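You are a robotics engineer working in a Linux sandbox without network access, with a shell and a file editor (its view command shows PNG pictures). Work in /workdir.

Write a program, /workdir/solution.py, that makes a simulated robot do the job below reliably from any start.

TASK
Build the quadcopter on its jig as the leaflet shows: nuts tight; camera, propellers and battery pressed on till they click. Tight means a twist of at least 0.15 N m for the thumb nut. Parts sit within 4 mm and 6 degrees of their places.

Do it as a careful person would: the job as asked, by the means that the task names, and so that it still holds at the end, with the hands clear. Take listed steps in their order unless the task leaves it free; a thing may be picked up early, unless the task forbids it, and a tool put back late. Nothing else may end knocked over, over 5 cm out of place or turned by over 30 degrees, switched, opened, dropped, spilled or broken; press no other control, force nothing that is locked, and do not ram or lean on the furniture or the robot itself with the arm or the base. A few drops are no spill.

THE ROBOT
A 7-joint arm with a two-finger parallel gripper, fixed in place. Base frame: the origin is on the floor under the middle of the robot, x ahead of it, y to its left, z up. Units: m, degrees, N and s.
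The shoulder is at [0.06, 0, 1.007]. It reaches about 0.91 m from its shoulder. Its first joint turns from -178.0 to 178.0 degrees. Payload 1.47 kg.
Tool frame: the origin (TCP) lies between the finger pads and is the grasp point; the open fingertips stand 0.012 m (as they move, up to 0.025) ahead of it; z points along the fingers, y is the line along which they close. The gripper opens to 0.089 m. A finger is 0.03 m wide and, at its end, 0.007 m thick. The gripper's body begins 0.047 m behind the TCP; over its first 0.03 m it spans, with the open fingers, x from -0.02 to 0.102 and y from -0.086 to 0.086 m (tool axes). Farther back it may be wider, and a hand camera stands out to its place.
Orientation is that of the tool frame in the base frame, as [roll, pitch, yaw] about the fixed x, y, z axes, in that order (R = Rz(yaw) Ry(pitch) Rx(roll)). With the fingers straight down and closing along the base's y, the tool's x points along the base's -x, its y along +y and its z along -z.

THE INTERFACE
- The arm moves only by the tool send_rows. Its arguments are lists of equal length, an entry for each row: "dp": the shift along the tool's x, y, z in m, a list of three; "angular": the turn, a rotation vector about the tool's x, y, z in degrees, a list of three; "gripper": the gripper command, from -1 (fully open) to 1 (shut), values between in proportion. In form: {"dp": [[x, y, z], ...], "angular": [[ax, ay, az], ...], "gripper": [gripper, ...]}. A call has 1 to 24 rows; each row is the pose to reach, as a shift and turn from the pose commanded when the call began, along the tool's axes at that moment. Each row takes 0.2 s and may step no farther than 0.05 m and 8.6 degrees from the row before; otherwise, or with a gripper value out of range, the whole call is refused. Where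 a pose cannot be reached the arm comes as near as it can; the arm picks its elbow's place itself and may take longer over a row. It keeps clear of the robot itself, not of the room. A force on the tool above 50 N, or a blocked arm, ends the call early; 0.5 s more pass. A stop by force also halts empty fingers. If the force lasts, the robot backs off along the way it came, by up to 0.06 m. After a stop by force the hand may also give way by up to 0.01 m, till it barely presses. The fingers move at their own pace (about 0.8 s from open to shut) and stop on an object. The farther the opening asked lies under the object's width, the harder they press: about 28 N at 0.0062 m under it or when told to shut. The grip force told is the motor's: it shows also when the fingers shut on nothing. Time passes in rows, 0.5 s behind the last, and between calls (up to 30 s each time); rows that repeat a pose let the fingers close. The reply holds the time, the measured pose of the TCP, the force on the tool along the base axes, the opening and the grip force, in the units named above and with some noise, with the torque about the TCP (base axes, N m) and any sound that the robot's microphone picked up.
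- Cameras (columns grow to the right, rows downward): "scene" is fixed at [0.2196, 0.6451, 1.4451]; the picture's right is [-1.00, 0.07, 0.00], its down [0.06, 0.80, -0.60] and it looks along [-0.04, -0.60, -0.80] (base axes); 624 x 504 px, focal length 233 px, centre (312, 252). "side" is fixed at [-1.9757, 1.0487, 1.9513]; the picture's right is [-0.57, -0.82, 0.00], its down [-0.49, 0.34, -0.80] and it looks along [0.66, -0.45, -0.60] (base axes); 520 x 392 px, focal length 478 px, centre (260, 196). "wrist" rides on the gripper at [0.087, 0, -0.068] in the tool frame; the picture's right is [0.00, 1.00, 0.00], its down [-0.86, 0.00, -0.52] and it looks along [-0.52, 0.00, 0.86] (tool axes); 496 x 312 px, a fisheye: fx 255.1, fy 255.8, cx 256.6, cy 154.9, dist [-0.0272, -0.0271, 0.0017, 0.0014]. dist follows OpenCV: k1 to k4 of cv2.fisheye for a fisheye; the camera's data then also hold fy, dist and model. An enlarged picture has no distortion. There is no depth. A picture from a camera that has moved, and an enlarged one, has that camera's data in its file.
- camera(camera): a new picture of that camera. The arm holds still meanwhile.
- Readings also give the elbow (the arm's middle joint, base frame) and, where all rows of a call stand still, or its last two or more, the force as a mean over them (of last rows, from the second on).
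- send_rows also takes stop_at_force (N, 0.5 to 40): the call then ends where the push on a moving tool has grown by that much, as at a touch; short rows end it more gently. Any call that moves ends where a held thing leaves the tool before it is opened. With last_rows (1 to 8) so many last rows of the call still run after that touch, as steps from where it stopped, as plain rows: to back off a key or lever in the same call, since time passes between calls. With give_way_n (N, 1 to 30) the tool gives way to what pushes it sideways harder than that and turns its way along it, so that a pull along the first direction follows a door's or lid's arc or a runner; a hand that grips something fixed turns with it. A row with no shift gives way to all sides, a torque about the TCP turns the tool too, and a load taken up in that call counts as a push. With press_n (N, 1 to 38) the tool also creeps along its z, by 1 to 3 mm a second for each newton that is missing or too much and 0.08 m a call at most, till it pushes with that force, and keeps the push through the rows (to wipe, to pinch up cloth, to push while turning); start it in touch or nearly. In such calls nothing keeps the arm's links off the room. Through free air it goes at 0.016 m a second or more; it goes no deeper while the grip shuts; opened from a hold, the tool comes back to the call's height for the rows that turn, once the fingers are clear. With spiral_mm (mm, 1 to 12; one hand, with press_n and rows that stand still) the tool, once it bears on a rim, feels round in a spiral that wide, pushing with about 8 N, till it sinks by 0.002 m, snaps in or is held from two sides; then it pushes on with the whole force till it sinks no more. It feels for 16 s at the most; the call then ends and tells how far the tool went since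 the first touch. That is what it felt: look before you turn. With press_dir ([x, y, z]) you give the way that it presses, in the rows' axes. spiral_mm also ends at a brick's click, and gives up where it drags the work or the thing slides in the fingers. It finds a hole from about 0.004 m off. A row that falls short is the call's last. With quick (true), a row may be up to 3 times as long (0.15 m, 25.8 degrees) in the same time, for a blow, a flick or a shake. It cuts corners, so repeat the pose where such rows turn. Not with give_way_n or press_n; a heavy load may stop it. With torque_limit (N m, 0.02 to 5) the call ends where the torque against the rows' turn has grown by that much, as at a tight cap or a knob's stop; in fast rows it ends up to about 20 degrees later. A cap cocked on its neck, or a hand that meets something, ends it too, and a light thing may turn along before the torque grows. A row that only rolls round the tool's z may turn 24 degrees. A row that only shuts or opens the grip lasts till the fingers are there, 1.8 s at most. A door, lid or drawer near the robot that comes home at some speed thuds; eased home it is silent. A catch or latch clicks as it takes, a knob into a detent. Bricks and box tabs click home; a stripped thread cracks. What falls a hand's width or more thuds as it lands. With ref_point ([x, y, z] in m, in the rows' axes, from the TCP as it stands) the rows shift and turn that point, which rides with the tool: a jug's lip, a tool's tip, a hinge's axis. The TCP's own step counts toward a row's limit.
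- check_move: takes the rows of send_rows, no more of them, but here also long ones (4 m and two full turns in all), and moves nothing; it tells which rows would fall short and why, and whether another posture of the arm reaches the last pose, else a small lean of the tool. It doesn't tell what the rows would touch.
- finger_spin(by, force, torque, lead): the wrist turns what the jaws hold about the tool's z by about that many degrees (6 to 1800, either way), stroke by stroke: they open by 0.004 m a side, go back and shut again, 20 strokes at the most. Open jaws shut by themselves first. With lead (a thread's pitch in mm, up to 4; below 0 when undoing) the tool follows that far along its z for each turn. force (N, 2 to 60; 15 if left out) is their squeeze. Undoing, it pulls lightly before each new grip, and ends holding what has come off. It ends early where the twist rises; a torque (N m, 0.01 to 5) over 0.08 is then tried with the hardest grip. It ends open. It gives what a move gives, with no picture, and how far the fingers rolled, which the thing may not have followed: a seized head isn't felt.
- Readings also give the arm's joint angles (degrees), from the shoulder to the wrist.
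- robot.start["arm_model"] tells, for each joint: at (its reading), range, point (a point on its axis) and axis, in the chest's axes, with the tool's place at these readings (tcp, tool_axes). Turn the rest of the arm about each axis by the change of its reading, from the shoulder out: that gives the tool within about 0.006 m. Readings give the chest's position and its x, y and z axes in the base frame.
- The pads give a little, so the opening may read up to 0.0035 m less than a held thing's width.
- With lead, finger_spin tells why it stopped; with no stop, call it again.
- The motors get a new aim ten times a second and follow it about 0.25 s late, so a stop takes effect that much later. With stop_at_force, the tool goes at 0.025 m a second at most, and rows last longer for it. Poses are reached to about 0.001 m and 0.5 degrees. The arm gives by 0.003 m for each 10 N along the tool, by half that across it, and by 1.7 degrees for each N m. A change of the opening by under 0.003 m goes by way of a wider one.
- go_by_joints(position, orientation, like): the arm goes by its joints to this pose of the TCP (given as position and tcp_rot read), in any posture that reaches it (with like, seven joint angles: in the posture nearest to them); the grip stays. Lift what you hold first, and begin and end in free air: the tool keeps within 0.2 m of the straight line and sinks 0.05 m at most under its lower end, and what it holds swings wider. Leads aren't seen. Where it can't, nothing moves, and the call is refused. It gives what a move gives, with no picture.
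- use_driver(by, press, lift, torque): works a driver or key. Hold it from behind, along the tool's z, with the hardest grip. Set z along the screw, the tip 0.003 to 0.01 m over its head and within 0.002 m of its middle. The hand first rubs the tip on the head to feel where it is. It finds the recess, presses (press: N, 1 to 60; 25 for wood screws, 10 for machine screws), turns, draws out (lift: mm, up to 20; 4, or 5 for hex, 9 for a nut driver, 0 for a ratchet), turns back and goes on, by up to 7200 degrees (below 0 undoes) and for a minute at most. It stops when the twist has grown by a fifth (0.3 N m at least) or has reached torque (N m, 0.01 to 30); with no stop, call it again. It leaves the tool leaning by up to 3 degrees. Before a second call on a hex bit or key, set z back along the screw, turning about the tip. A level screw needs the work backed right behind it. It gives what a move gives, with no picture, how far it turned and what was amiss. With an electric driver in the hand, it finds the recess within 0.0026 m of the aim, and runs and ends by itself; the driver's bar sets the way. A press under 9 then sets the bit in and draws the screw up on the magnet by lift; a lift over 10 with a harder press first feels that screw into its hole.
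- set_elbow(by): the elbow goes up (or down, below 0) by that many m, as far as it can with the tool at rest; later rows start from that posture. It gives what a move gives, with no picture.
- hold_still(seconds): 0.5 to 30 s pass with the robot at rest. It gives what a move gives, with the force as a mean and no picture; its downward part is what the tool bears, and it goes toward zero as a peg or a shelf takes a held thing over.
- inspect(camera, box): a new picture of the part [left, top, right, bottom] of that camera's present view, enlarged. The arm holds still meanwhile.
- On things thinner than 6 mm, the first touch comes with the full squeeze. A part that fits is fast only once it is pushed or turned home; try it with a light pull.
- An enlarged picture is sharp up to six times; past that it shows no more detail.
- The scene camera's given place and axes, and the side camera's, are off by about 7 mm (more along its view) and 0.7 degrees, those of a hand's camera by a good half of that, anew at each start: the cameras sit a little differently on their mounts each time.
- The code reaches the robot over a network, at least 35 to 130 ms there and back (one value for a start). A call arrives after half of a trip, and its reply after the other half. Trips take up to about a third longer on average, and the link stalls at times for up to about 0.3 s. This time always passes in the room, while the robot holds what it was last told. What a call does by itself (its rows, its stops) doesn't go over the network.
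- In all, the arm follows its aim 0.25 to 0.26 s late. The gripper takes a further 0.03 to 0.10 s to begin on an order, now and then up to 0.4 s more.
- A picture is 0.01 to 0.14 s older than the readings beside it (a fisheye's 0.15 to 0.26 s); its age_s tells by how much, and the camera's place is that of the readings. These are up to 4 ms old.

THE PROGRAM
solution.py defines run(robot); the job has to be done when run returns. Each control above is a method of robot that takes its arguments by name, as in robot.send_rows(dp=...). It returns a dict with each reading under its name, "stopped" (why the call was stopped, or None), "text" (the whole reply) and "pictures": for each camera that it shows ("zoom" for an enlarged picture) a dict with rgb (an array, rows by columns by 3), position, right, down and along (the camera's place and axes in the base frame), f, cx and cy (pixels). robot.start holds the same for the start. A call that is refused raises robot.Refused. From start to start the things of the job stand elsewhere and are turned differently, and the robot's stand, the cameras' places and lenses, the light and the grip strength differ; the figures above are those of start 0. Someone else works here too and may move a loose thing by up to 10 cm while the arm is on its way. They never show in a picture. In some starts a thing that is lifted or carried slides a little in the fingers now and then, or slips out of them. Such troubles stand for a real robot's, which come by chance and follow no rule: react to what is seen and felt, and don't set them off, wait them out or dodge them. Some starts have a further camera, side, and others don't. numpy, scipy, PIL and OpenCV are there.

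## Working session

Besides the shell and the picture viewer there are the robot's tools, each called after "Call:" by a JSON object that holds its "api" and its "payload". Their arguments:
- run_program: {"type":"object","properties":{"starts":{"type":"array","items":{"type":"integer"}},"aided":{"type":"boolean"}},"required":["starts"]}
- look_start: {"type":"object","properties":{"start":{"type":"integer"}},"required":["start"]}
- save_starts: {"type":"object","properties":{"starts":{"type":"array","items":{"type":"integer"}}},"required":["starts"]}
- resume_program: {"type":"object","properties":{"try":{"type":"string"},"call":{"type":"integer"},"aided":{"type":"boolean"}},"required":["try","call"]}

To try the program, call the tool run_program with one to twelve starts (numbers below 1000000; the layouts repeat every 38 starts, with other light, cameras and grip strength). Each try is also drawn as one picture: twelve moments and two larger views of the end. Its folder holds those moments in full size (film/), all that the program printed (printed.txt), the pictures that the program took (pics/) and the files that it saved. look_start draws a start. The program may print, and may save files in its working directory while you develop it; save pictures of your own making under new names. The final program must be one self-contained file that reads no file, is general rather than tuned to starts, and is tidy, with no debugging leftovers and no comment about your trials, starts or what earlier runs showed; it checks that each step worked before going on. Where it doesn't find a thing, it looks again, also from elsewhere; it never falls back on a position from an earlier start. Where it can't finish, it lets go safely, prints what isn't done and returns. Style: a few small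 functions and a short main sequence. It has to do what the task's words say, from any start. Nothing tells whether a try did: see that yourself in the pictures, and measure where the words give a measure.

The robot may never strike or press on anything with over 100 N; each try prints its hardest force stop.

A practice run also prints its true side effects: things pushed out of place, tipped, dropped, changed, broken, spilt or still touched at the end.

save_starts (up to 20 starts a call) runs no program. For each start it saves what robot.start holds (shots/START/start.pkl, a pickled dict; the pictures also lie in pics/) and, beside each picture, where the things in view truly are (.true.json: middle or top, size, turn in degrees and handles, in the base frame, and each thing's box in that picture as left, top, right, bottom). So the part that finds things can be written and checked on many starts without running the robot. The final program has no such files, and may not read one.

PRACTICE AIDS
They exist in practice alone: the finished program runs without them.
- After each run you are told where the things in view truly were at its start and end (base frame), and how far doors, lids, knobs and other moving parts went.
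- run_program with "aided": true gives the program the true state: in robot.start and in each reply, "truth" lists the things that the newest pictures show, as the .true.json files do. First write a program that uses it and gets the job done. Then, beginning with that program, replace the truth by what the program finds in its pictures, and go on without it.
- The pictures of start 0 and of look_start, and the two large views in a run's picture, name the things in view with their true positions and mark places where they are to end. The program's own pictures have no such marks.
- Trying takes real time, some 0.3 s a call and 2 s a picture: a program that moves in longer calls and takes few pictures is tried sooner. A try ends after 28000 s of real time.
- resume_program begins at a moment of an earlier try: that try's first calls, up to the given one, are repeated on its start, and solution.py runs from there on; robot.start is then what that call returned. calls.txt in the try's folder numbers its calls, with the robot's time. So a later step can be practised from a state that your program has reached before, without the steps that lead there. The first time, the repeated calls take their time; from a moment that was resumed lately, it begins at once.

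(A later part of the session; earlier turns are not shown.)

```bash
cd /workdir && ls -la . src tmp runs && cat src/a_geom.py
```

```text
.:
total 56
drwxr-xr-x  8 agent agent  4096 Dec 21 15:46 .
drwxr-xr-x 22 root  root   4096 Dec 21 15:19 ..
drwxr-xr-x  2 agent agent  4096 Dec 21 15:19 pics
drwxr-xr-x 10 agent agent  4096 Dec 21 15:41 runs
drwxr-xr-x 22 agent agent  4096 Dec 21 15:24 shots
-rw-r--r--  1 agent agent 18903 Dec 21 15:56 solution.py
drwxr-xr-x  2 agent agent  4096 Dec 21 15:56 src
drwxr-xr-x  3 agent agent  4096 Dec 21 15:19 start0
drwxr-xr-x  2 agent agent  4096 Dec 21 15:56 tmp

runs:
total 40
drwxr-xr-x 10 agent agent 4096 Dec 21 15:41 .
drwxr-xr-x  8 agent agent 4096 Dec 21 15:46 ..
drwxr-xr-x  3 agent agent 4096 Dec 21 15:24 002_start1
drwxr-xr-x  4 agent agent 4096 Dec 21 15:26 003_start2
drwxr-xr-x  4 agent agent 4096 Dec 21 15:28 004_start2
drwxr-xr-x  4 agent agent 4096 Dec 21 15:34 005_start0
drwxr-xr-x  4 agent agent 4096 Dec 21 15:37 006_start2
drwxr-xr-x  4 agent agent 4096 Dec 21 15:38 006_start5
drwxr-xr-x  4 agent agent 4096 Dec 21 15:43 007_start2
drwxr-xr-x  4 agent agent 4096 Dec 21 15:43 007_start3

src:
total 28
drwxr-xr-x 2 agent agent 4096 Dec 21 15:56 .
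drwxr-xr-x 8 agent agent 4096 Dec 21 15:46 ..
-rw-r--r-- 1 agent agent 5528 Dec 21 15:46 a_geom.py
-rw-r--r-- 1 agent agent 9566 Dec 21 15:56 c_arm.py

tmp:
total 33192
drwxr-xr-x 2 agent agent    4096 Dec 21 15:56 .
drwxr-xr-x 8 agent agent    4096 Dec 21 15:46 ..
-rw-r--r-- 1 agent agent 2254813 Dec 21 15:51 a.png
-rw-r--r-- 1 agent agent 3954129 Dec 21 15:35 b.png
-rw-r--r-- 1 agent agent    3412 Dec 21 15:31 base.py
-rw-r--r-- 1 agent agent    1452 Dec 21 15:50 cal.pkl
-rw-r--r-- 1 agent agent    3809 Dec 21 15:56 collect.py
-rw-r--r-- 1 agent agent     782 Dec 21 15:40 far.py
-rw-r--r-- 1 agent agent 1391852 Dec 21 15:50 j2.png
-rw-r--r-- 1 agent agent 1335993 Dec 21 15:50 j3.png
-rw-r--r-- 1 agent agent 1363328 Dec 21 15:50 j5.png
-rw-r--r-- 1 agent agent    1057 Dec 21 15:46 jig0.pkl
-rw-r--r-- 1 agent agent    1067 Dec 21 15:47 jig0b.pkl
-rw-r--r-- 1 agent agent 4549127 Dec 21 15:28 leaf.png
-rw-r--r-- 1 agent agent 3932459 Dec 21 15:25 m0.png
-rw-r--r-- 1 agent agent 3761380 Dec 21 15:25 m1.png
-rw-r--r-- 1 agent agent    1842 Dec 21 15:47 m1.py
-rw-r--r-- 1 agent agent 3640687 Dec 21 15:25 m2.png
-rw-r--r-- 1 agent agent    3818 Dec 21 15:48 m2.py
-rw-r--r-- 1 agent agent 3761598 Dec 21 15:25 m3.png
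-rw-r--r-- 1 agent agent    1981 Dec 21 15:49 m3.py
-rw-r--r-- 1 agent agent 3933077 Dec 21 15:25 m4.png
-rw-r--r-- 1 agent agent    1476 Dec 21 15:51 m4.py
-rw-r--r-- 1 agent agent    4657 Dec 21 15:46 meas.py
-rw-r--r-- 1 agent agent     882 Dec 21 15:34 mk.py
-rw-r--r-- 1 agent agent     720 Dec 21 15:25 mont.py
-rw-r--r-- 1 agent agent    1129 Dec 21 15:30 ortho.py
-rw-r--r-- 1 agent agent    3165 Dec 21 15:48 plates.pkl
-rw-r--r-- 1 agent agent     659 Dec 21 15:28 st.py
-rw-r--r-- 1 agent agent     613 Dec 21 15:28 stitch.py
-rw-r--r-- 1 agent agent     465 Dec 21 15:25 tr.py
import itertools
import math
import re
from collections import namedtuple

import cv2
import numpy as np
from scipy.spatial import ConvexHull
from scipy.spatial.transform import Rotation

UP = np.array([0.0, 0.0, 1.0])


# ---------------------------------------------------------------- poses (4 x 4, mm and degrees)

def unit(v):
    return v / np.maximum(np.linalg.norm(v, axis=-1, keepdims=True), 1e-9)


def wrap(angle):
    return (angle + 180) % 360 - 180


def pose(shift=(0, 0, 0), turn=(0, 0, 0)):
    """A pose, or a stack of them, from a shift and a rotation vector."""
    shift, turn = np.broadcast_arrays(np.asarray(shift, float), np.asarray(turn, float))
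    T = np.tile(np.eye(4), shift.shape[:-1] + (1, 1))
    T[..., :3, :3] = Rotation.from_rotvec(np.radians(turn)).as_matrix()
    T[..., :3, 3] = shift
    return T


def at(x=0.0, y=0.0, z=0.0, yaw=0.0):
    return pose((x, y, z), (0, 0, yaw))


def from_axes(x, y, z, origin):
    return np.vstack([np.column_stack([x, y, z, origin]), [0, 0, 0, 1]])


def inv(T):
    return np.linalg.inv(T)


def carry(T, points):
    points = np.asarray(points, float)
    origin = T[..., None, :3, 3] if points.ndim > 1 else T[..., :3, 3]
    return points @ np.swapaxes(T[..., :3, :3], -1, -2) + origin


def turn_of(T):
    return Rotation.from_matrix(T[..., :3, :3]).as_rotvec(degrees=True)


def shifted(T, shift):
    T = T.copy()
    T[..., :3, 3] += shift
    return T


def bearing(v):
    return np.degrees(np.arctan2(v[..., 1], v[..., 0]))


def tilt_of(T):
    return np.degrees(np.arccos(np.clip(T[..., 2, 2], -1, 1)))


# ---------------------------------------------------------------- shapes made of convex solids

class Solid:
    """The convex hull of some corners, in one colour."""

    def __init__(self, colour, corners):
        self.colour = colour
        _, first = np.unique(np.round(corners, 6), axis=0, return_index=True)
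        self.corners = np.asarray(corners, float)[np.sort(first)]
        hull = ConvexHull(self.corners)
        self.planes = np.unique(np.round(hull.equations, 6), axis=0)
        self.facets = self.corners[hull.simplices], hull.equations[:, :3]
        self.middle = (self.corners.min(0) + self.corners.max(0)) / 2
        self.radius = np.linalg.norm(self.corners - self.middle, axis=1).max()
        edges = {}
        for face, others, plane in zip(hull.simplices, hull.neighbors, hull.equations):
            for k, other in enumerate(others):
                if plane[:3] @ hull.equations[other, :3] < 0.9999:
                    edges[tuple(sorted(np.delete(face, k)))] = plane[:3], hull.equations[other, :3]
        self.edges = np.array([[*self.corners[list(e)], *edges[e]] for e in sorted(edges)])

    def moved(self, T):
        return Solid(self.colour, carry(T, self.corners))


def block(colour, x, y, length, width, z0, z1, r=0.0, bevel=0.0, under=0.0):
    """An upright block with corners rounded by r, and bevels at its top and under it."""
    count = 32 if r > 8 else 24 if r > 2.6 else 12
    a = (np.arange(count) + 0.5) * 2 * math.pi / count
    way = np.column_stack([np.cos(a), np.sin(a)]) / math.cos(0.75 * math.pi / count)
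    corners = []
    for z, inset in ((z0, under), (z0 + under, 0), (z1 - bevel, 0), (z1, bevel)):
        arc = max(r - inset, 0)
        ring = np.sign(way) * (np.array([length, width]) / 2 - inset - arc) + arc * way
        corners += [(x + u, y + v, z) for u, v in ring]
    return Solid(colour, corners)


def disc(colour, x, y, diameter, z0, z1, bevel=0.0, under=0.0):
    return block(colour, x, y, diameter, diameter, z0, z1, diameter / 2, bevel, under)


def hole(x, y, diameter, z):
    return disc("any", x, y, diameter, z, z + 0.02)


def patch(colour, outline, z):
    return Solid(colour, [(x, y, z + dz) for x, y in outline for dz in (0, 0.03)])


def first_hit(solids, origin, rays):
    """How far along each unit ray the first solid lies, and which one it is (-1 for none)."""
    depth, index = np.full(len(rays), np.inf), np.full(len(rays), -1)
    for k, solid in enumerate(solids):
        to = solid.middle - origin
        near = np.flatnonzero((rays @ to) ** 2 > to @ to - solid.radius ** 2)
        if len(near):
            slope = rays[near] @ solid.planes[:, :3].T
            t = -(solid.planes @ [*origin, 1]) / np.where(slope == 0, 1e-12, slope)
            enter = np.where(slope < 0, t, 0).max(1)
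            hit = (enter < np.where(slope < 0, np.inf, t).min(1)) & (enter < depth[near])
            depth[near[hit]], index[near[hit]] = enter[hit], k
    return depth, index


class Shape:
    """Solids in one frame, with points spread along their edges."""

    def __init__(self, solids, spacing=1.5):
        self.solids = solids
        self.corners = np.vstack([s.corners for s in solids])
        self.low, self.high = self.corners.min(0), self.corners.max(0)
        self.middle = (self.low + self.high) / 2
        self.radius = np.linalg.norm(self.corners - self.middle, axis=1).max()
        edges = np.vstack([s.edges for s in solids])
        length = np.linalg.norm(edges[:, 1] - edges[:, 0], axis=1)
        reach = np.cumsum(length)
        self.marks = np.arange(spacing / 2, reach[-1], spacing)
        k = np.searchsorted(reach, self.marks)
        self.along = unit(edges[k, 1] - edges[k, 0])
        self.points = edges[k, 1] - self.along * (reach[k] - self.marks)[:, None]
        self.normals = edges[k, 2:]
        self.edge_index, self.edge_part, self.edges = k, (reach[k] - self.marks) / length[k], edges
```

```bash
cd /workdir && cat src/c_arm.py && cat tmp/collect.py
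```

```text
# ---------------------------------------------------------------- the arm and the room it has

SHOULDER = np.array([60.0, 0.0, 1007.0])
HAND_CAMERA = from_axes((0, 1, 0), (-0.856, 0, -0.517), (-0.517, 0, 0.856), (86.7, 0, -68.4))
FULL_OPEN = 89.0


class Trouble(Exception):
    """A step did not work out."""


def tip_reach(opening):
    """How far the fingertips stand ahead of the TCP; they swing on 55 mm links."""
    return np.sqrt(55 ** 2 - (opening / 2 - 9) ** 2) - 30


def finger_boxes(opening):
    """The fingers and their links as (x0, x1, y0, y1, z0, z1) in the tool frame."""
    y, z = opening / 2, tip_reach(opening)
    one = [(-16, 16, y, y + 7, z - 15, z), (-16, 16, y, y + 13, z - 43, z - 15),
           (-20, 20, y, y + 19, z - 55, z - 43), (-20, 20, y, y + 38, -77, z - 55)]
    return one + [(x0, x1, -y1, -y0, z0, z1) for x0, x1, y0, y1, z0, z1 in one]


BODY_BOXES = [(-22, 22, -60, 60, -77, -47), (-38, 38, -60, 60, -135, -77), (70, 103, -18, 18, -105, -55),
              (-70, -38, -22, 22, -135, -85), (-50, 50, -50, 50, -185, -135), (-75, 75, -75, 75, -300, -185)]


def box_points(boxes, step):
    """Points on the leading faces and the long edges of boxes."""
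    points = []
    for x0, x1, y0, y1, z0, z1 in boxes:
        def span(a, b, gap):
            return np.linspace(a, b, int((b - a) / gap) + 2)
        points += itertools.product(span(x0, x1, step), span(y0, y1, step), [z1])
        points += itertools.product((x0, x1), (y0, y1), span(z0, z1, 2 * step))
    return np.array(points)


def finger_points(opening):
    boxes = finger_boxes(opening)
    return np.vstack([box_points(boxes[::4], 3.6), box_points(boxes[1::4] + boxes[2::4] + boxes[3::4], 8)])


BODY_POINTS = np.vstack([box_points(BODY_BOXES[:4], 14), box_points(BODY_BOXES[4:], 80)])


def finger_solids(opening):
    return [Solid("hand", list(itertools.product(b[:2], b[2:4], b[4:]))) for b in finger_boxes(opening)]


def posture(T):
    """For tool poses, with the elbow up: whether they can be reached, the arm's stretch and its last joint."""
    z = T[..., :3, 2]
    flange = T[..., :3, 3] - 246.8 * z - SHOULDER
    forearm = out = unit(flange * [1, 1, 0])
    for _ in range(4):
        ahead = unit(forearm - z * np.sum(forearm * z, -1, keepdims=True))
        wrist = flange - 76 * ahead
        stretch = np.linalg.norm(wrist, axis=-1)
        bend = np.arccos(np.clip((351.2 ** 2 + stretch ** 2 - 297.7 ** 2) / (702.4 * stretch), -1, 1))
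        rise = (np.arcsin(wrist[..., 2] / stretch) - bend - 0.2225)[..., None]
        forearm = unit(wrist * [1, 1, 0]) * np.cos(rise) + UP * np.sin(rise)
    roll = np.degrees(np.arctan2(-np.sum(ahead * T[..., :3, 1], -1), np.sum(ahead * T[..., :3, 0], -1)))
    fine = (stretch < 640) & (stretch > 150) & (np.sum(forearm * z, -1) < 0.975) & (np.sum(ahead * out, -1) > 0.2)
    return fine, stretch, roll


def pointing_down(heading, lean=(0, 0, 0)):
    """The tool turned so that its camera stands out toward heading, then leaned by a rotation vector."""
    return pose(turn=lean) @ pose(turn=np.multiply.outer(heading, UP)) @ np.diag([1.0, -1, -1, 1])


def heading_and_lean(T):
    axis = np.cross(-UP, T[:3, 2])
    lean = unit(axis) * math.degrees(math.atan2(np.linalg.norm(axis), -T[2, 2]))
    return bearing((pose(turn=-lean) @ T)[:3, 0]), lean


def between(A, B, step=45.0, extra_turn=0):
    """Poses from A (left out) to B, near enough to each other to be rows."""
    (h0, lean0), (h1, lean1) = heading_and_lean(A), heading_and_lean(B)
    turn = wrap(h1 - h0) + extra_turn
    count = max(np.linalg.norm(B[:3, 3] - A[:3, 3]) / step, math.hypot(turn, np.linalg.norm(lean1 - lean0)) / 7.5)
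    t = np.linspace(0, 1, int(count) + 2)[1:]
    poses = pointing_down(h0 + turn * t, lean0 + np.outer(t, lean1 - lean0))
    return list(shifted(poses, A[:3, 3] + np.outer(t, B[:3, 3] - A[:3, 3])))


class Relief:
    """The height of whatever stands in the room, on a millimetre grid."""
    CORNER, SIZE = np.array([-500, -900]), (1700, 2100)

    def __init__(self, heights):
        self.heights = heights

    @classmethod
    def cells(cls, points):
        index = (points[..., :2] - cls.CORNER + 0.5).astype(int)
        return np.clip(index[..., 0], 0, cls.SIZE[0] - 1), np.clip(index[..., 1], 0, cls.SIZE[1] - 1)

    def widened(self, by):
        return Relief(cv2.dilate(self.heights, cv2.getStructuringElement(cv2.MORPH_ELLIPSE, (2 * by + 1,) * 2)))

    def under(self, points):
        return self.heights[self.cells(points)]

    def gap(self, poses, points):
        """The least height of the points over the relief, for each pose."""
        placed = carry(np.asarray(poses, np.float32), points)
        return (placed[..., 2] - self.under(placed)).min(-1)


class Arm:
    """The robot's controls in millimetres and base-frame poses."""

    def __init__(self, robot):
        self.robot, self.lens = robot, robot.start["pictures"]["wrist"]
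        self.grip, self.sounds = -1.0, []
        self.note(robot.start)

    def note(self, reply):
        self.reply = reply
        self.T = pose(np.array(reply["position"]) * 1000,
                      Rotation.from_euler("xyz", reply["tcp_rot"], degrees=True).as_rotvec(degrees=True))
        self.opening, self.force = reply["opening"] * 1000, np.array(reply["ft_force"])
        self.sounds += [line for line in reply["text"].splitlines() if "sound" in line or "heard" in line]
        return reply["stopped"]

    def rows(self, poses, **options):
        """Send up to 24 poses as rows, and tell why the call stopped early, if it did."""
        steps = inv(self.T) @ np.array(poses)
        return self.note(self.robot.send_rows(dp=(steps[:, :3, 3] / 1000).tolist(), angular=turn_of(steps).tolist(),
                                              gripper=[self.grip] * len(steps), **options))

    def follow(self, poses, rest=0, **options):
        poses = list(poses) + [poses[-1]] * rest
        while poses:
            poses = between(self.T, poses[0], 48)[:-1] + poses
            stopped = self.rows(poses[:22], **options)
            miss = np.linalg.norm((self.T - poses[:22][-1])[:3, 3])
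            poses = poses[22:]
            if stopped or miss > 15:
                return stopped or "out of reach"
        return None

    def line(self, T, step=45.0, rest=0, **options):
        return self.follow(between(self.T, T, step), rest, **options)

    def trim(self, T, within=0.2):
        """Take out what the arm is still off by."""
        for _ in range(4):
            off = inv(self.T) @ T
            if np.linalg.norm(off[:3, 3]) < within and np.linalg.norm(turn_of(off)) < within:
                return
            self.line(T, rest=1)

    def aim_fingers(self, opening):
        self.grip = float(np.clip(1 - 2 * opening / FULL_OPEN, -1, 1))

    def fingers(self, opening):
        self.aim_fingers(opening)
        self.rows([self.T] * 2)

    def route(self, goal, room, height, load):
        """A free way to the goal by way of this height, drawing back toward the middle of the bench if need be."""
        points = np.vstack([BODY_POINTS, finger_points(FULL_OPEN * (1 - self.grip) / 2)[::3], load])
        roll = self.reply["joint angles"][6]

        def raised(T, inward):
            T = shifted(T, (room.middle - T[:3, 3]) * [inward, inward, 0])
            return shifted(T, UP * max(0, height - carry(T, points)[:, 2].min()))

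        for first, last in sorted(itertools.product((0, 0.15, 0.3, 0.6, 1), repeat=2), key=sum):
            A, B = raised(self.T, first), raised(goal, last)
            for extra in (0, -360, 360):
                poses = np.array(between(self.T, A) + between(A, B, 45, extra) + between(B, goal))
                fine, stretch, rolls = posture(poses)
                rolls = np.unwrap(rolls, period=360)
                rolls += 360 * round((roll - rolls[0]) / 360)
                if (np.abs(rolls).max() < max(186, abs(rolls[0]) + 3) and stretch.max() < 645
                        and (fine | (stretch > 600))[2:].all() and room.wide.gap(poses, points)[2:-2].min(initial=0) >= 0):
                    return list(poses)
        raise Trouble("no free way")

    def travel(self, goal, room, height, load=np.zeros((0, 3)), rest=1):
        stopped = self.follow(self.route(goal, room, height, load), rest)
        if stopped:
            raise Trouble(f"the arm was stopped on its way: {stopped}")
        elbow, wrist = np.array(self.reply["elbow"]) * 1000 - SHOULDER, carry(self.T, (0, 0, -247)) - SHOULDER
        if abs(np.cross(unit(wrist * [1, 1, 0]), elbow)[2]) > 110 and abs(posture(self.T)[2]) < 165:
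            self.note(self.robot.set_elbow(by=0.3))

    def picture(self, points):
        """An enlarged picture from the hand camera that takes in these points, as far as it sees them."""
        seen = carry(inv(self.T @ HAND_CAMERA), points)
        seen = seen[:, :2] / np.maximum(seen[:, 2:], 10)
        middle, half = (seen.min(0) + seen.max(0)) / 2, np.ptp(seen, axis=0).max() / 2
        lens = self.lens
        matrix = np.array([[lens["f"], 0, lens["cx"]], [0, lens["fy"], lens["cy"]], [0, 0, 1]])
        corners = middle + half * np.array([[[-1, -1], [-1, 1], [1, -1], [1, 1.0]]])
        u, v = cv2.fisheye.distortPoints(corners, matrix, np.array(lens["dist"]))[0].T
        rows, columns = lens["rgb"].shape[:2]
        box = np.clip([u[:2].max(), v[::2].max(), u[2:].min() + 1, v[1::2].min() + 1], 0, [columns, rows] * 2)
        return self.robot.inspect(camera="wrist", box=[int(b) for b in box])["pictures"]["zoom"]

import sys,pickle,time
class Room: pass
def view_poses(point, distance):
    c=np.array(list(itertools.product(range(0,360,15),range(-20,46,8),(-17,0,17),(-14,-3))),float)
    T=pointing_down(c[:,0])@pose(turn=np.outer(c[:,1],(0,1,0)))
    ray=unit(np.column_stack([np.tan(np.radians(c[:,2])),np.tan(np.radians(c[:,3])),np.ones(len(c))]))
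    cam=T@HAND_CAMERA; ray=np.einsum('nij,nj->ni',cam[:,:3,:3],ray)
    return shifted(T,point-ray*distance-cam[:,:3,3]),ray,c
def run(robot):
    t0=time.time(); sys.stdout=open('out.txt','w'); log=[]
    try: main(robot,log)
    finally:
        pickle.dump(log,open('log.pkl','wb')); print(t0,time.time()); sys.stdout.flush()
def main(robot,log):
    arm=Arm(robot); tr=robot.start['truth']
    if isinstance(tr,dict): tr=tr['things']
    e=[t for t in tr if t['name'].startswith('speed')][0]
    B=at(e['centre'][0]*1000,e['centre'][1]*1000,740,e['yaw'])
    g=np.stack(np.meshgrid(np.arange(1700)-500,np.arange(2100)-900,740,indexing='ij'),-1)[:,:,0]; q=carry(inv(B),g)
    H=np.full(Relief.SIZE,800,np.float32); H[q[...,0]>270]=2000
    lf=np.clip(800+(q[...,1]-250)*1.6,800,1010)*((q[...,0]>-450)|(q[...,0]<-620)); H=np.maximum(H,lf).astype(np.float32)
    room=Room(); room.wide=Relief(H).widened(8); room.middle=carry(B,(-230,20,0))
    def snap(P,half,tag):
        cam=arm.T@HAND_CAMERA; pts=P+half*np.array([[1,1,0],[-1,1,0],[1,-1,0],[-1,-1,0]])@cam[:3,:3].T
        p=arm.picture(pts); p.update(tag=tag,tcp=arm.reply['position'],rot=arm.reply['tcp_rot'],opening=arm.reply['opening'],P=P); log.append(p)
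    pts=np.vstack([BODY_POINTS,finger_points(89)[::3]])
    def look(P,half,dist,tag,slant=0,away=None,centred=False,roll=None):
        T,ray,c=view_poses(P,dist); fine,st,r=posture(T)
        cost=np.abs(r-(posture(arm.T)[2] if roll is None else roll))/6+np.linalg.norm(T[:,:3,3]-arm.T[:3,3],axis=1)/45+np.abs(np.degrees(np.arccos(-ray[:,2]))-slant)+np.maximum(st-600,0)/10
        if away is not None: cost+=np.abs(np.degrees(np.arccos(np.clip(ray@away,-1,1)))-35)*2
        if centred: fine&=(c[:,2]==0)&(c[:,3]==-3)
        fine&=np.abs(r)<165
        k=np.flatnonzero(fine); k=k[room.wide.gap(T[k],pts)>5]
        for i in k[np.argsort(cost[k])][:5]:
            try: arm.travel(T[i],room,830,rest=2); break
            except Trouble as t: print('trouble',t)
        else: return None
        print(tag,c[i],'stretch %.0f roll %.0f'%(st[i],r[i]),arm.reply['joint angles'],(arm.T-T[i])[:3,3].round(1),arm.reply['time_s']); snap(P,half,tag); return ray[i]
    m=room.middle-SHOULDER; a=bearing(m); T=shifted(pointing_down(a+np.clip(wrap(bearing(arm.T[:3,0])-a),-150,150)),SHOULDER+unit(m*[1,1,0])*370+[0,0,50])
    j=arm.reply['joint angles']
    if abs(j[2])>35:
        T0=arm.T.copy(); T0[:3,3]=T[:3,3]; print(arm.line(T0),arm.reply['joint angles'])
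        r=robot.go_by_joints(position=list(T[:3,3]/1000),orientation=list(Rotation.from_matrix(T[:3,:3]).as_euler('xyz',degrees=True)),like=[float(a),-15,0,115,0,75,float(posture(T)[2])]); arm.note(r); print(r['text'])
    J=carry(B,(-178,62,12))
    look(J,700,480,'wide',centred=True,roll=0) 
    p=robot.camera(camera='wrist')['pictures']['wrist']; p.update(tag='fish'); log.append(p)
    for roll,slant,d in ((0,5,300),(-100,25,220),(-130,45,260),(-20,40,210),(70,10,215),(130,40,280)): look(J,112,d,'jig',slant,centred=True,roll=roll)
    for Y,Xs in ((-40,range(-580,200,150)),(230,range(170,-600,-150))):
        for X in Xs: look(carry(B,(X,Y,5)),150,330,'survey',centred=True)
    for t in sorted(tr,key=lambda t:carry(inv(B),np.array(t['centre'])*1000)[0]):
        if 'board' in t['name'] or 'top' in t['name']: continue
        P=np.array(t['centre'])*1000; half=max(t['size'])*500+18
        r=look(P,half,175,t['name'],10)
        if r is not None: look(P,half,175,t['name'],30,r)
```

```bash
cd /workdir && cat tmp/meas.py && cat tmp/m1.py && cat tmp/m2.py && cat tmp/mk.py && cat tmp/tr.py
```

```text
"""offline measuring tool: plain gradient edges, parametric models"""
import sys,pickle; sys.path.insert(0,'/workdir/src'); sys.path.insert(0,'/workdir/tmp')
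from a_geom import *
from mk import sheet
class V:
    def __init__(s,p):
        R=Rotation.from_matrix(np.column_stack([p['right'],p['down'],p['along']])).as_matrix()
        s.T=from_axes(*R.T,p['position']*1000); s.f=p['f']; s.c=np.array([p['cx'],p['cy']]); s.rgb=p['rgb']; s.im=cv2.GaussianBlur(p['rgb'].astype(np.float32),(0,0),0.7); s.p=p
    def px(s,P,X):
        q=carry(inv(s.T@X),P); return s.c+s.f*q[...,:2]/q[...,2:]
    def ray(s,uv,X):
        T=s.T@X; return T[:3,3],unit(T[:3,:3]@np.array([*((np.array(uv)-s.c)/s.f),1]))
    def on(s,uv,z,X=np.eye(4)):
        o,d=s.ray(uv,X); return o+d*(z-o[2])/d[2]
def load(run): return [V(p) for p in pickle.load(open(f'/workdir/runs/{run}/log.pkl','rb'))]
def visible(sh,T,v,X,skip=()):
    eye=carry(inv(T),(v.T@X)[:3,3]); to=sh.points-eye; d=np.linalg.norm(to,axis=1); w=to/d[:,None]
    face=np.einsum('nij,nj->ni',sh.normals,w)<0
    sharp=(sh.normals[:,0]*sh.normals[:,1]).sum(1)<0.8
    k=np.flatnonzero((face[:,0]!=face[:,1])|(face.all(1)&sharp))
    out=unit(np.cross(sh.along[k],w[k])); out*=np.sign((out*sh.normals[k].sum(1)).sum(1))[:,None]
    do,io=first_hit(sh.solids,eye,unit(to[k]+.15*out)); di,ii=first_hit(sh.solids,eye,unit(to[k]-.15*out))
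    col=np.array([s.colour for s in sh.solids]+['bg'])
    uv=v.px(carry(T,sh.points[k]),X)
    ok=(do>d[k]-.6)&(uv>6).all(1)&(uv<490).all(1)&(ii>=0)&(np.abs((sh.along[k]*w[k]).sum(1))<.97)&~np.isin(col[ii],skip)
    ok&=(col[ii]!=col[io])|~np.isin(col[ii],['black'])
    return k[ok],out[ok],col[ii][ok],col[io][ok]
def search(v,uv,n,R):
    s=np.arange(-R-1,R+1.01,.5); g=uv[:,None]+s[None,:,None]*n[:,None]
    pr=cv2.remap(v.im,g[...,0].astype('f')-.5,g[...,1].astype('f')-.5,cv2.INTER_LINEAR,borderMode=cv2.BORDER_REPLICATE)
    m=np.linalg.norm(pr[:,2:]-pr[:,:-2],axis=2); s=s[1:-1]
    pk=(m[:,1:-1]>=m[:,:-2])&(m[:,1:-1]>=m[:,2:])
    j=(m[:,1:-1]*pk*np.exp(-.5*(s[1:-1]/(R*.6))**2)).argmax(1)+1; i=np.arange(len(j))
    a,b,c=m[i,j-1],m[i,j],m[i,j+1]
    off=s[j]+.25*np.clip((a-c)/np.minimum(a-2*b+c,-1e-6),-2,2)
    return off,np.where(pk[i,j-1],np.clip((b-3)/10,0,1),0)
def fit(build,par,free,T,views,X=np.eye(4),dofs=range(6),calib=False,Rs=(12,8,6,4,3,3,2,2,2),skip=(),quiet=False):
    par=dict(par); dofs=list(dofs)
    for R in Rs:
        sh=Shape(build(par),1.0); dP=[]
        for n in free:
            e=np.vstack([s.edges for s in build({**par,n:par[n]+1e-3})]); k=sh.edge_index
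            if len(e)!=len(sh.edges): print('topology',n); dP.append(sh.points*0); continue
            dP.append((e[k,1]+(e[k,0]-e[k,1])*sh.edge_part[:,None]-sh.points)/1e-3)
        J=[];r=[];W=[];vi=[]
        for q,v in enumerate(views):
            k,out,ci,co=visible(sh,T,v,X,skip)
            if not len(k): continue
            P=sh.points[k]; uv=v.px(carry(T,P),X); t=unit(v.px(carry(T,P+.1*sh.along[k]),X)-uv); n=np.column_stack([-t[:,1],t[:,0]])
            off,w=search(v,uv,n,R); f=lambda u:((u-uv)*n).sum(1)/1e-3
            E=np.eye(6)*1e-3
            c=[f(v.px(carry(T@pose(E[i,:3],E[i,3:]),P),X)) for i in dofs]+[f(v.px(carry(T,P+1e-3*d[k]),X)) for d in dP]
            if calib: c+=[f(v.px(carry(T,P),X@pose(e[:3],e[3:]))) for e in E]
            J.append(np.array(c).T); r.append(off); W.append(w); vi.append(np.full(len(k),q))
        J=np.vstack(J); r=np.concatenate(r); W=np.concatenate(W); vi=np.concatenate(vi); x=np.zeros(J.shape[1])
        for it in range(8):
            e=r-J@x; w=W/(1+(e/(R*.25))**2)**2; H=J.T@(J*w[:,None])+np.eye(len(x))*(R*R*.5); x=np.linalg.solve(H,J.T@(w*r))
        d=np.zeros(6); d[dofs]=x[:len(dofs)]; T=T@pose(d[:3],d[3:])
        for n,dx in zip(free,x[len(dofs):]): par[n]+=dx
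        if calib: X=X@pose(x[-6:-3],x[-3:])
    if not quiet:
        print('rms',np.sqrt((w*e*e).sum()/w.sum()).round(3),'inl',np.mean((abs(e)<1)&(W>0)).round(2),'T',T[:3,3].round(2),turn_of(T).round(2),'X',X[:3,3].round(2),turn_of(X).round(3))
        print({n:round(float(par[n]),2) for n in free})
    return par,T,X
def draw(solids,T,v,X,scale=1,skip=()):
    sh=Shape(solids,.5); k,*_=visible(sh,T,v,X,skip); im=cv2.resize(v.rgb,None,fx=scale,fy=scale,interpolation=cv2.INTER_CUBIC)
    im=(255*(im/255.)**.7).astype(np.uint8)
    for u in v.px(carry(T,sh.points[k]),X)*scale-.5: cv2.circle(im,(int(u[0]*16),int(u[1]*16)),8,(0,255,0),-1,cv2.LINE_AA,4)
    return im
def tri(obs,X):
    A=np.zeros((3,3)); b=np.zeros(3)
    for v,uv in obs:
        o,d=v.ray(uv,X); M=np.eye(3)-np.outer(d,d); A+=M; b+=M@o
    return np.linalg.solve(A,b)
from meas import *
L=load('005_start0'); I=np.eye(4)
def guide(x,y,yaw,length,p):
    return Solid('blue',[(u,s*length/2,z) for s in(-1,1) for u,z in ((0,0),(p['gt'],0),(p['gt'],p['gh']),(p['gc'],p['gh']),(0,p['gl']))]).moved(at(x,y,0,yaw))
def jig(p):
    S=[block('grey',p['cx'],0,p['L'],p['W'],-8,0,bevel=.5),block('blue',p['px'],0,p['pl'],p['pw'],0,p['ph'])]
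    S+=[disc('blue',a*100*math.cos(math.radians(p['an'])),b*100*math.sin(math.radians(p['an'])),p['qd'],0,p['qh'],bevel=.4) for a in(-1,1) for b in(-1,1)]
    S+=[patch('yellow',[(p['a0'],p['aw']),(p['a0'],-p['aw']),(p['a1'],0)],0)]
    S+=[guide(p['gx1'],0,0,p['el'],p),guide(p['gx0'],0,180,p['el'],p)]+[guide(x,b*p['gy'],90*b,p['sl'],p) for x in(p['sx0'],p['sx1']) for b in(-1,1)]
    return S
if __name__=='__main__':
  _,T,X=pickle.load(open('jig0.pkl','rb')); T=T@at(-6); X=X@at(0,0,-1)
  p=dict(cx=6,L=194,W=194,px=11,pl=121,pw=39.6,ph=9.5,an=49,qd=21.8,qh=12.5,a0=87,a1=101,aw=14.5,gx1=80.3,gx0=-58.3,el=24,gy=29.3,sl=10,sx0=-50,sx1=66,gt=4,gh=14.6,gc=1.5,gl=12.5)
  p,T,X=fit(jig,p,list(p),T,L[0:30],X,dofs=(0,1,2,5),calib=True,Rs=(6,4,4,3,3,2,2,2,2,2))
  pickle.dump((p,T,X),open('jig0b.pkl','wb'))
  np.set_printoptions(precision=1,suppress=True)
  B=at(621,249,755,-135)@at(-11); Ci=at(682,188,755,-135); Ti=at(738,132,755,-135)
  def o(v,x,y,z,T): return carry(inv(T),L[v].on((x*1984/1932%496,y*1984/1932%496),T[2,3]+z,X))
  print('pins',[o(30,*q,9,B) for q in((81,300),(118,374),(211,410),(293,385),(72,472))])
  print('stud',o(30,315,281,49,B),o(31,714,441,49,B))
  print('cradle',[o(30,*q,10,B) for q in((256,76),(216,163),(368,122),(327,206),(273,67),(353,102),(220,177),(301,211))])
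  print('clamp',o(32,1249,202,3,Ci),o(32,1118,310,22,Ci),o(32,1267,368,22,Ci))
  print('top',o(34,306,712,3,Ti),[o(34,*q,9,Ti) for q in((243,755),(333,790),(196,793),(353,854))])
from meas import *
import functools,a_geom
block=functools.lru_cache(None)(a_geom.block); disc=functools.lru_cache(None)(a_geom.disc)
L=load('005_start0'); I=np.eye(4)
def wall(x,y,yaw,length,t,z0,h,c,lo):
    return Solid('orange',[(u,s*length/2,z) for s in(-1,1) for u,z in ((0,z0),(t,z0),(t,h),(c,h),(0,lo))]).moved(at(x,y,0,yaw))
def bottom(p):
    S=[block('black',p['c'],0,p['L'],p['W'],0,p['t'],r=p['r'])]
    S+=[disc('steel',a*p['x%d'%k],b*p['y%d'%k],p['pd'],3,p['ph'],bevel=p['pb']) for a in(-1,1) for b in(-1,1) for k in(1,2)]
    S+=[disc('steel',a*p['sx'],0,p['sd'],3,p['sh'],bevel=p['sb']) for a in(-1,1)]
    S+=[wall(p['cx'],b*p['cy'],90*b,p['cl'],p['ct'],3,p['ch'],p['cc'],p['clo']) for b in(-1,1)]
    S+=[wall(p['cx']+b*p['ex'],0,90-90*b,p['el'],p['et'],3,p['eh'],p['ec'],p['elo']) for b in(-1,1)]
    return S
def clamp(p):
    return [block('grey',0,0,p['L'],p['W'],0,p['t'],r=p['r'])]+[hole(a*p['hx'],0,p['hd'],p['t']) for a in(-1,1)]+[disc('steel',a*p['q'],b*p['q'],p['pd'],2.9,p['ph'],bevel=p['pb']) for a in(-1,1) for b in(-1,1)]
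def top(p):
    S=[block('black',0,0,p['L'],p['W'],0,p['t'],r=p['r'])]+[hole(a*p['hx'],0,p['hd'],p['t']) for a in(-1,1)]
    S+=[wall(0,b*p['cy'],90*b,p['cl'],p['ct'],2.9,p['ch'],p['cc'],p['clo']) for b in(-1,1)]
    S+=[wall(b*p['ex'],0,90-90*b,p['el'],p['et'],2.9,p['eh'],p['ec'],p['elo']) for b in(-1,1)]
    return S
def board(p,c):
    S=[block(c,0,0,p['L'],p['W'],p['z0'],p['z1'],r=p['r'])]
    S+=[disc('yellow',a*p['q'],b*p['q'],p['gd'],0,p['gh'],bevel=.3) for a in(-1,1) for b in(-1,1)]
    S+=[hole(a*p['q'],b*p['q'],p['hd'],p['gh']) for a in(-1,1) for b in(-1,1)]
    S+=[block('white',0,b*p['wy'],p['wl'],p['ww'],p['z1'],p['wh']) for b in(-1,1)]
    if c=='green':
        S+=[block('black',a*p['mx'],b*p['my'],p['ml'],p['mw'],p['z1'],p['mh']) for a in(-1,0,1) for b in(-1.5,-.5,.5,1.5)]
        S+=[disc('navy',0,0,p['kd'],0,p['kl'],bevel=.4).moved(pose((p['kx'],0,p['kz']),(0,-90,0)))]
    else:
        S+=[block('black',p['mx'],0,p['ml'],p['ml'],p['z1'],p['mh']),patch('white',[(p['a0'],p['aw']),(p['a0'],-p['aw']),(p['a1'],0)],p['z1'])]
    return S
if __name__=='__main__':
  _,T,X=pickle.load(open('jig0b.pkl','rb'))
  pb=dict(c=11,L=138,W=58,t=3,r=8,x1=11.8,y1=10.9,x2=23.2,y2=24.5,pd=3,ph=8.8,pb=.5,sx=43.5,sd=5,sh=49,sb=.8,cx=67.5,cy=10,cl=18,ct=3,ch=11,cc=1,clo=9,ex=10,el=18,et=2,eh=7,ec=.8,elo=5.5)
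  pc=dict(L=108,W=44,t=3,r=6,hx=43.5,hd=5.6,q=15.25,pd=3,ph=22,pb=.8)
  pt=dict(L=116,W=42,t=3,r=8,hx=43.5,hd=5.6,cy=15.5,cl=40,ct=3,ch=9,cc=1.5,clo=7,ex=28,el=20,et=2.5,eh=7,ec=1,elo=5.5)
  pe=dict(L=41,W=41,z0=2,z1=3.6,r=3,q=15.25,gd=7.5,gh=6,hd=4.5,wy=17.5,wl=16,ww=5,wh=7,mx=9,my=6,ml=6,mw=5,mh=4.6,kd=7,kl=14,kx=-19.5,kz=4.5)
  pf=dict(L=41,W=41,z0=2,z1=3.6,r=3,q=15.25,gd=7.5,gh=6,hd=4.5,wy=17.5,wl=16,ww=5,wh=7,mx=-4,ml=11,mh=4.6,a0=7,aw=5.5,a1=15)
  ims=[]; out={}
  for n,b,p,T,vs in (('b',bottom,pb,at(621,249,755,-135)@at(-10),[30+6*i+j for i in range(6) for j in(0,1)]),('c',clamp,pc,at(682,188,755,-135)@at(.8,-1),[32+6*i+j for i in range(6) for j in(0,1)]),('t',top,pt,at(738,132,755,-135)@at(.8,-1.5),[34+6*i+j for i in range(6) for j in(0,1)]),
      ('e',lambda p:board(p,'green'),pe,at(534,165,752,-135)@at(6.5),[66,68,70,72]),('f',lambda p:board(p,'purple'),pf,at(581,110,752,-135),[67,69,71,73])):
    vs=[L[i] for i in vs]
    p,T,_=fit(b,p,[],T,vs,X,dofs=(0,1,2,5),Rs=(14,10,8,6,4),quiet=True)
    fix=('c','t','gh') 
    p,T,_=fit(b,p,[k for k in p if k not in fix+('cc','clo','ec','elo','pb','sb','z0')],T,vs,X,dofs=(0,1,2,5),Rs=(10,8,6,5,4,3),quiet=True)
    p,T,_=fit(b,p,[k for k in p if k not in fix[:1]+fix[2:]],T,vs,X,dofs=(0,1,2,5),Rs=(3,3,2,2))
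    out[n]=p,T
    ims+=[draw(b(p),T,vs[i],X) for i in ((0,6,8) if len(vs)>4 else (0,2))]
  pickle.dump(out,open('plates.pkl','wb'))
  sheet(ims[:12],4,size=460)
import pickle,sys,cv2,numpy as np
def sheet(ims,cols=4,out='/workdir/tmp/a.png',size=None,labels=None):
    ims=[cv2.resize(i,(size,size),interpolation=cv2.INTER_CUBIC) if size else i.copy() for i in ims]
    H=max(i.shape[0] for i in ims); W=max(i.shape[1] for i in ims)
    ims=[cv2.copyMakeBorder(np.ascontiguousarray(i),0,H-i.shape[0],0,W-i.shape[1],0) for i in ims]
    for i,l in zip(ims,labels or []): cv2.putText(i,str(l),(5,20),0,0.6,(255,0,255),2)
    while len(ims)%cols: ims.append(ims[0]*0)
    cv2.imwrite(out,np.vstack([np.hstack(ims[i:i+cols]) for i in range(0,len(ims),cols)])[...,::-1])
if __name__=='__main__':
    L=pickle.load(open(sys.argv[1],'rb')); idx=eval(sys.argv[2])
    sheet([L[i]['rgb'] for i in idx],labels=[f"{i} {L[i].get('tag','')}" for i in idx],cols=int(sys.argv[3]) if len(sys.argv)>3 else 4,size=int(sys.argv[4]) if len(sys.argv)>4 else None)
import json,sys,glob
for s in map(int,sys.argv[1:]):
    seen={}
    for f in glob.glob(f'shots/{s}/pics/*.true.json'):
        for t in json.load(open(f))['things']:
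            seen[(t['name'],tuple(t['centre']))]=t
    print('start',s)
    for k in sorted(seen):
        t=seen[k]; print('  ',t['name'],t['centre'],t['size'],t['yaw'],t['tilt'],t['foot_top_z'],{a:b for a,b in t.items() if a not in('name','centre','size','yaw','tilt','foot_top_z','box')} or '')
```

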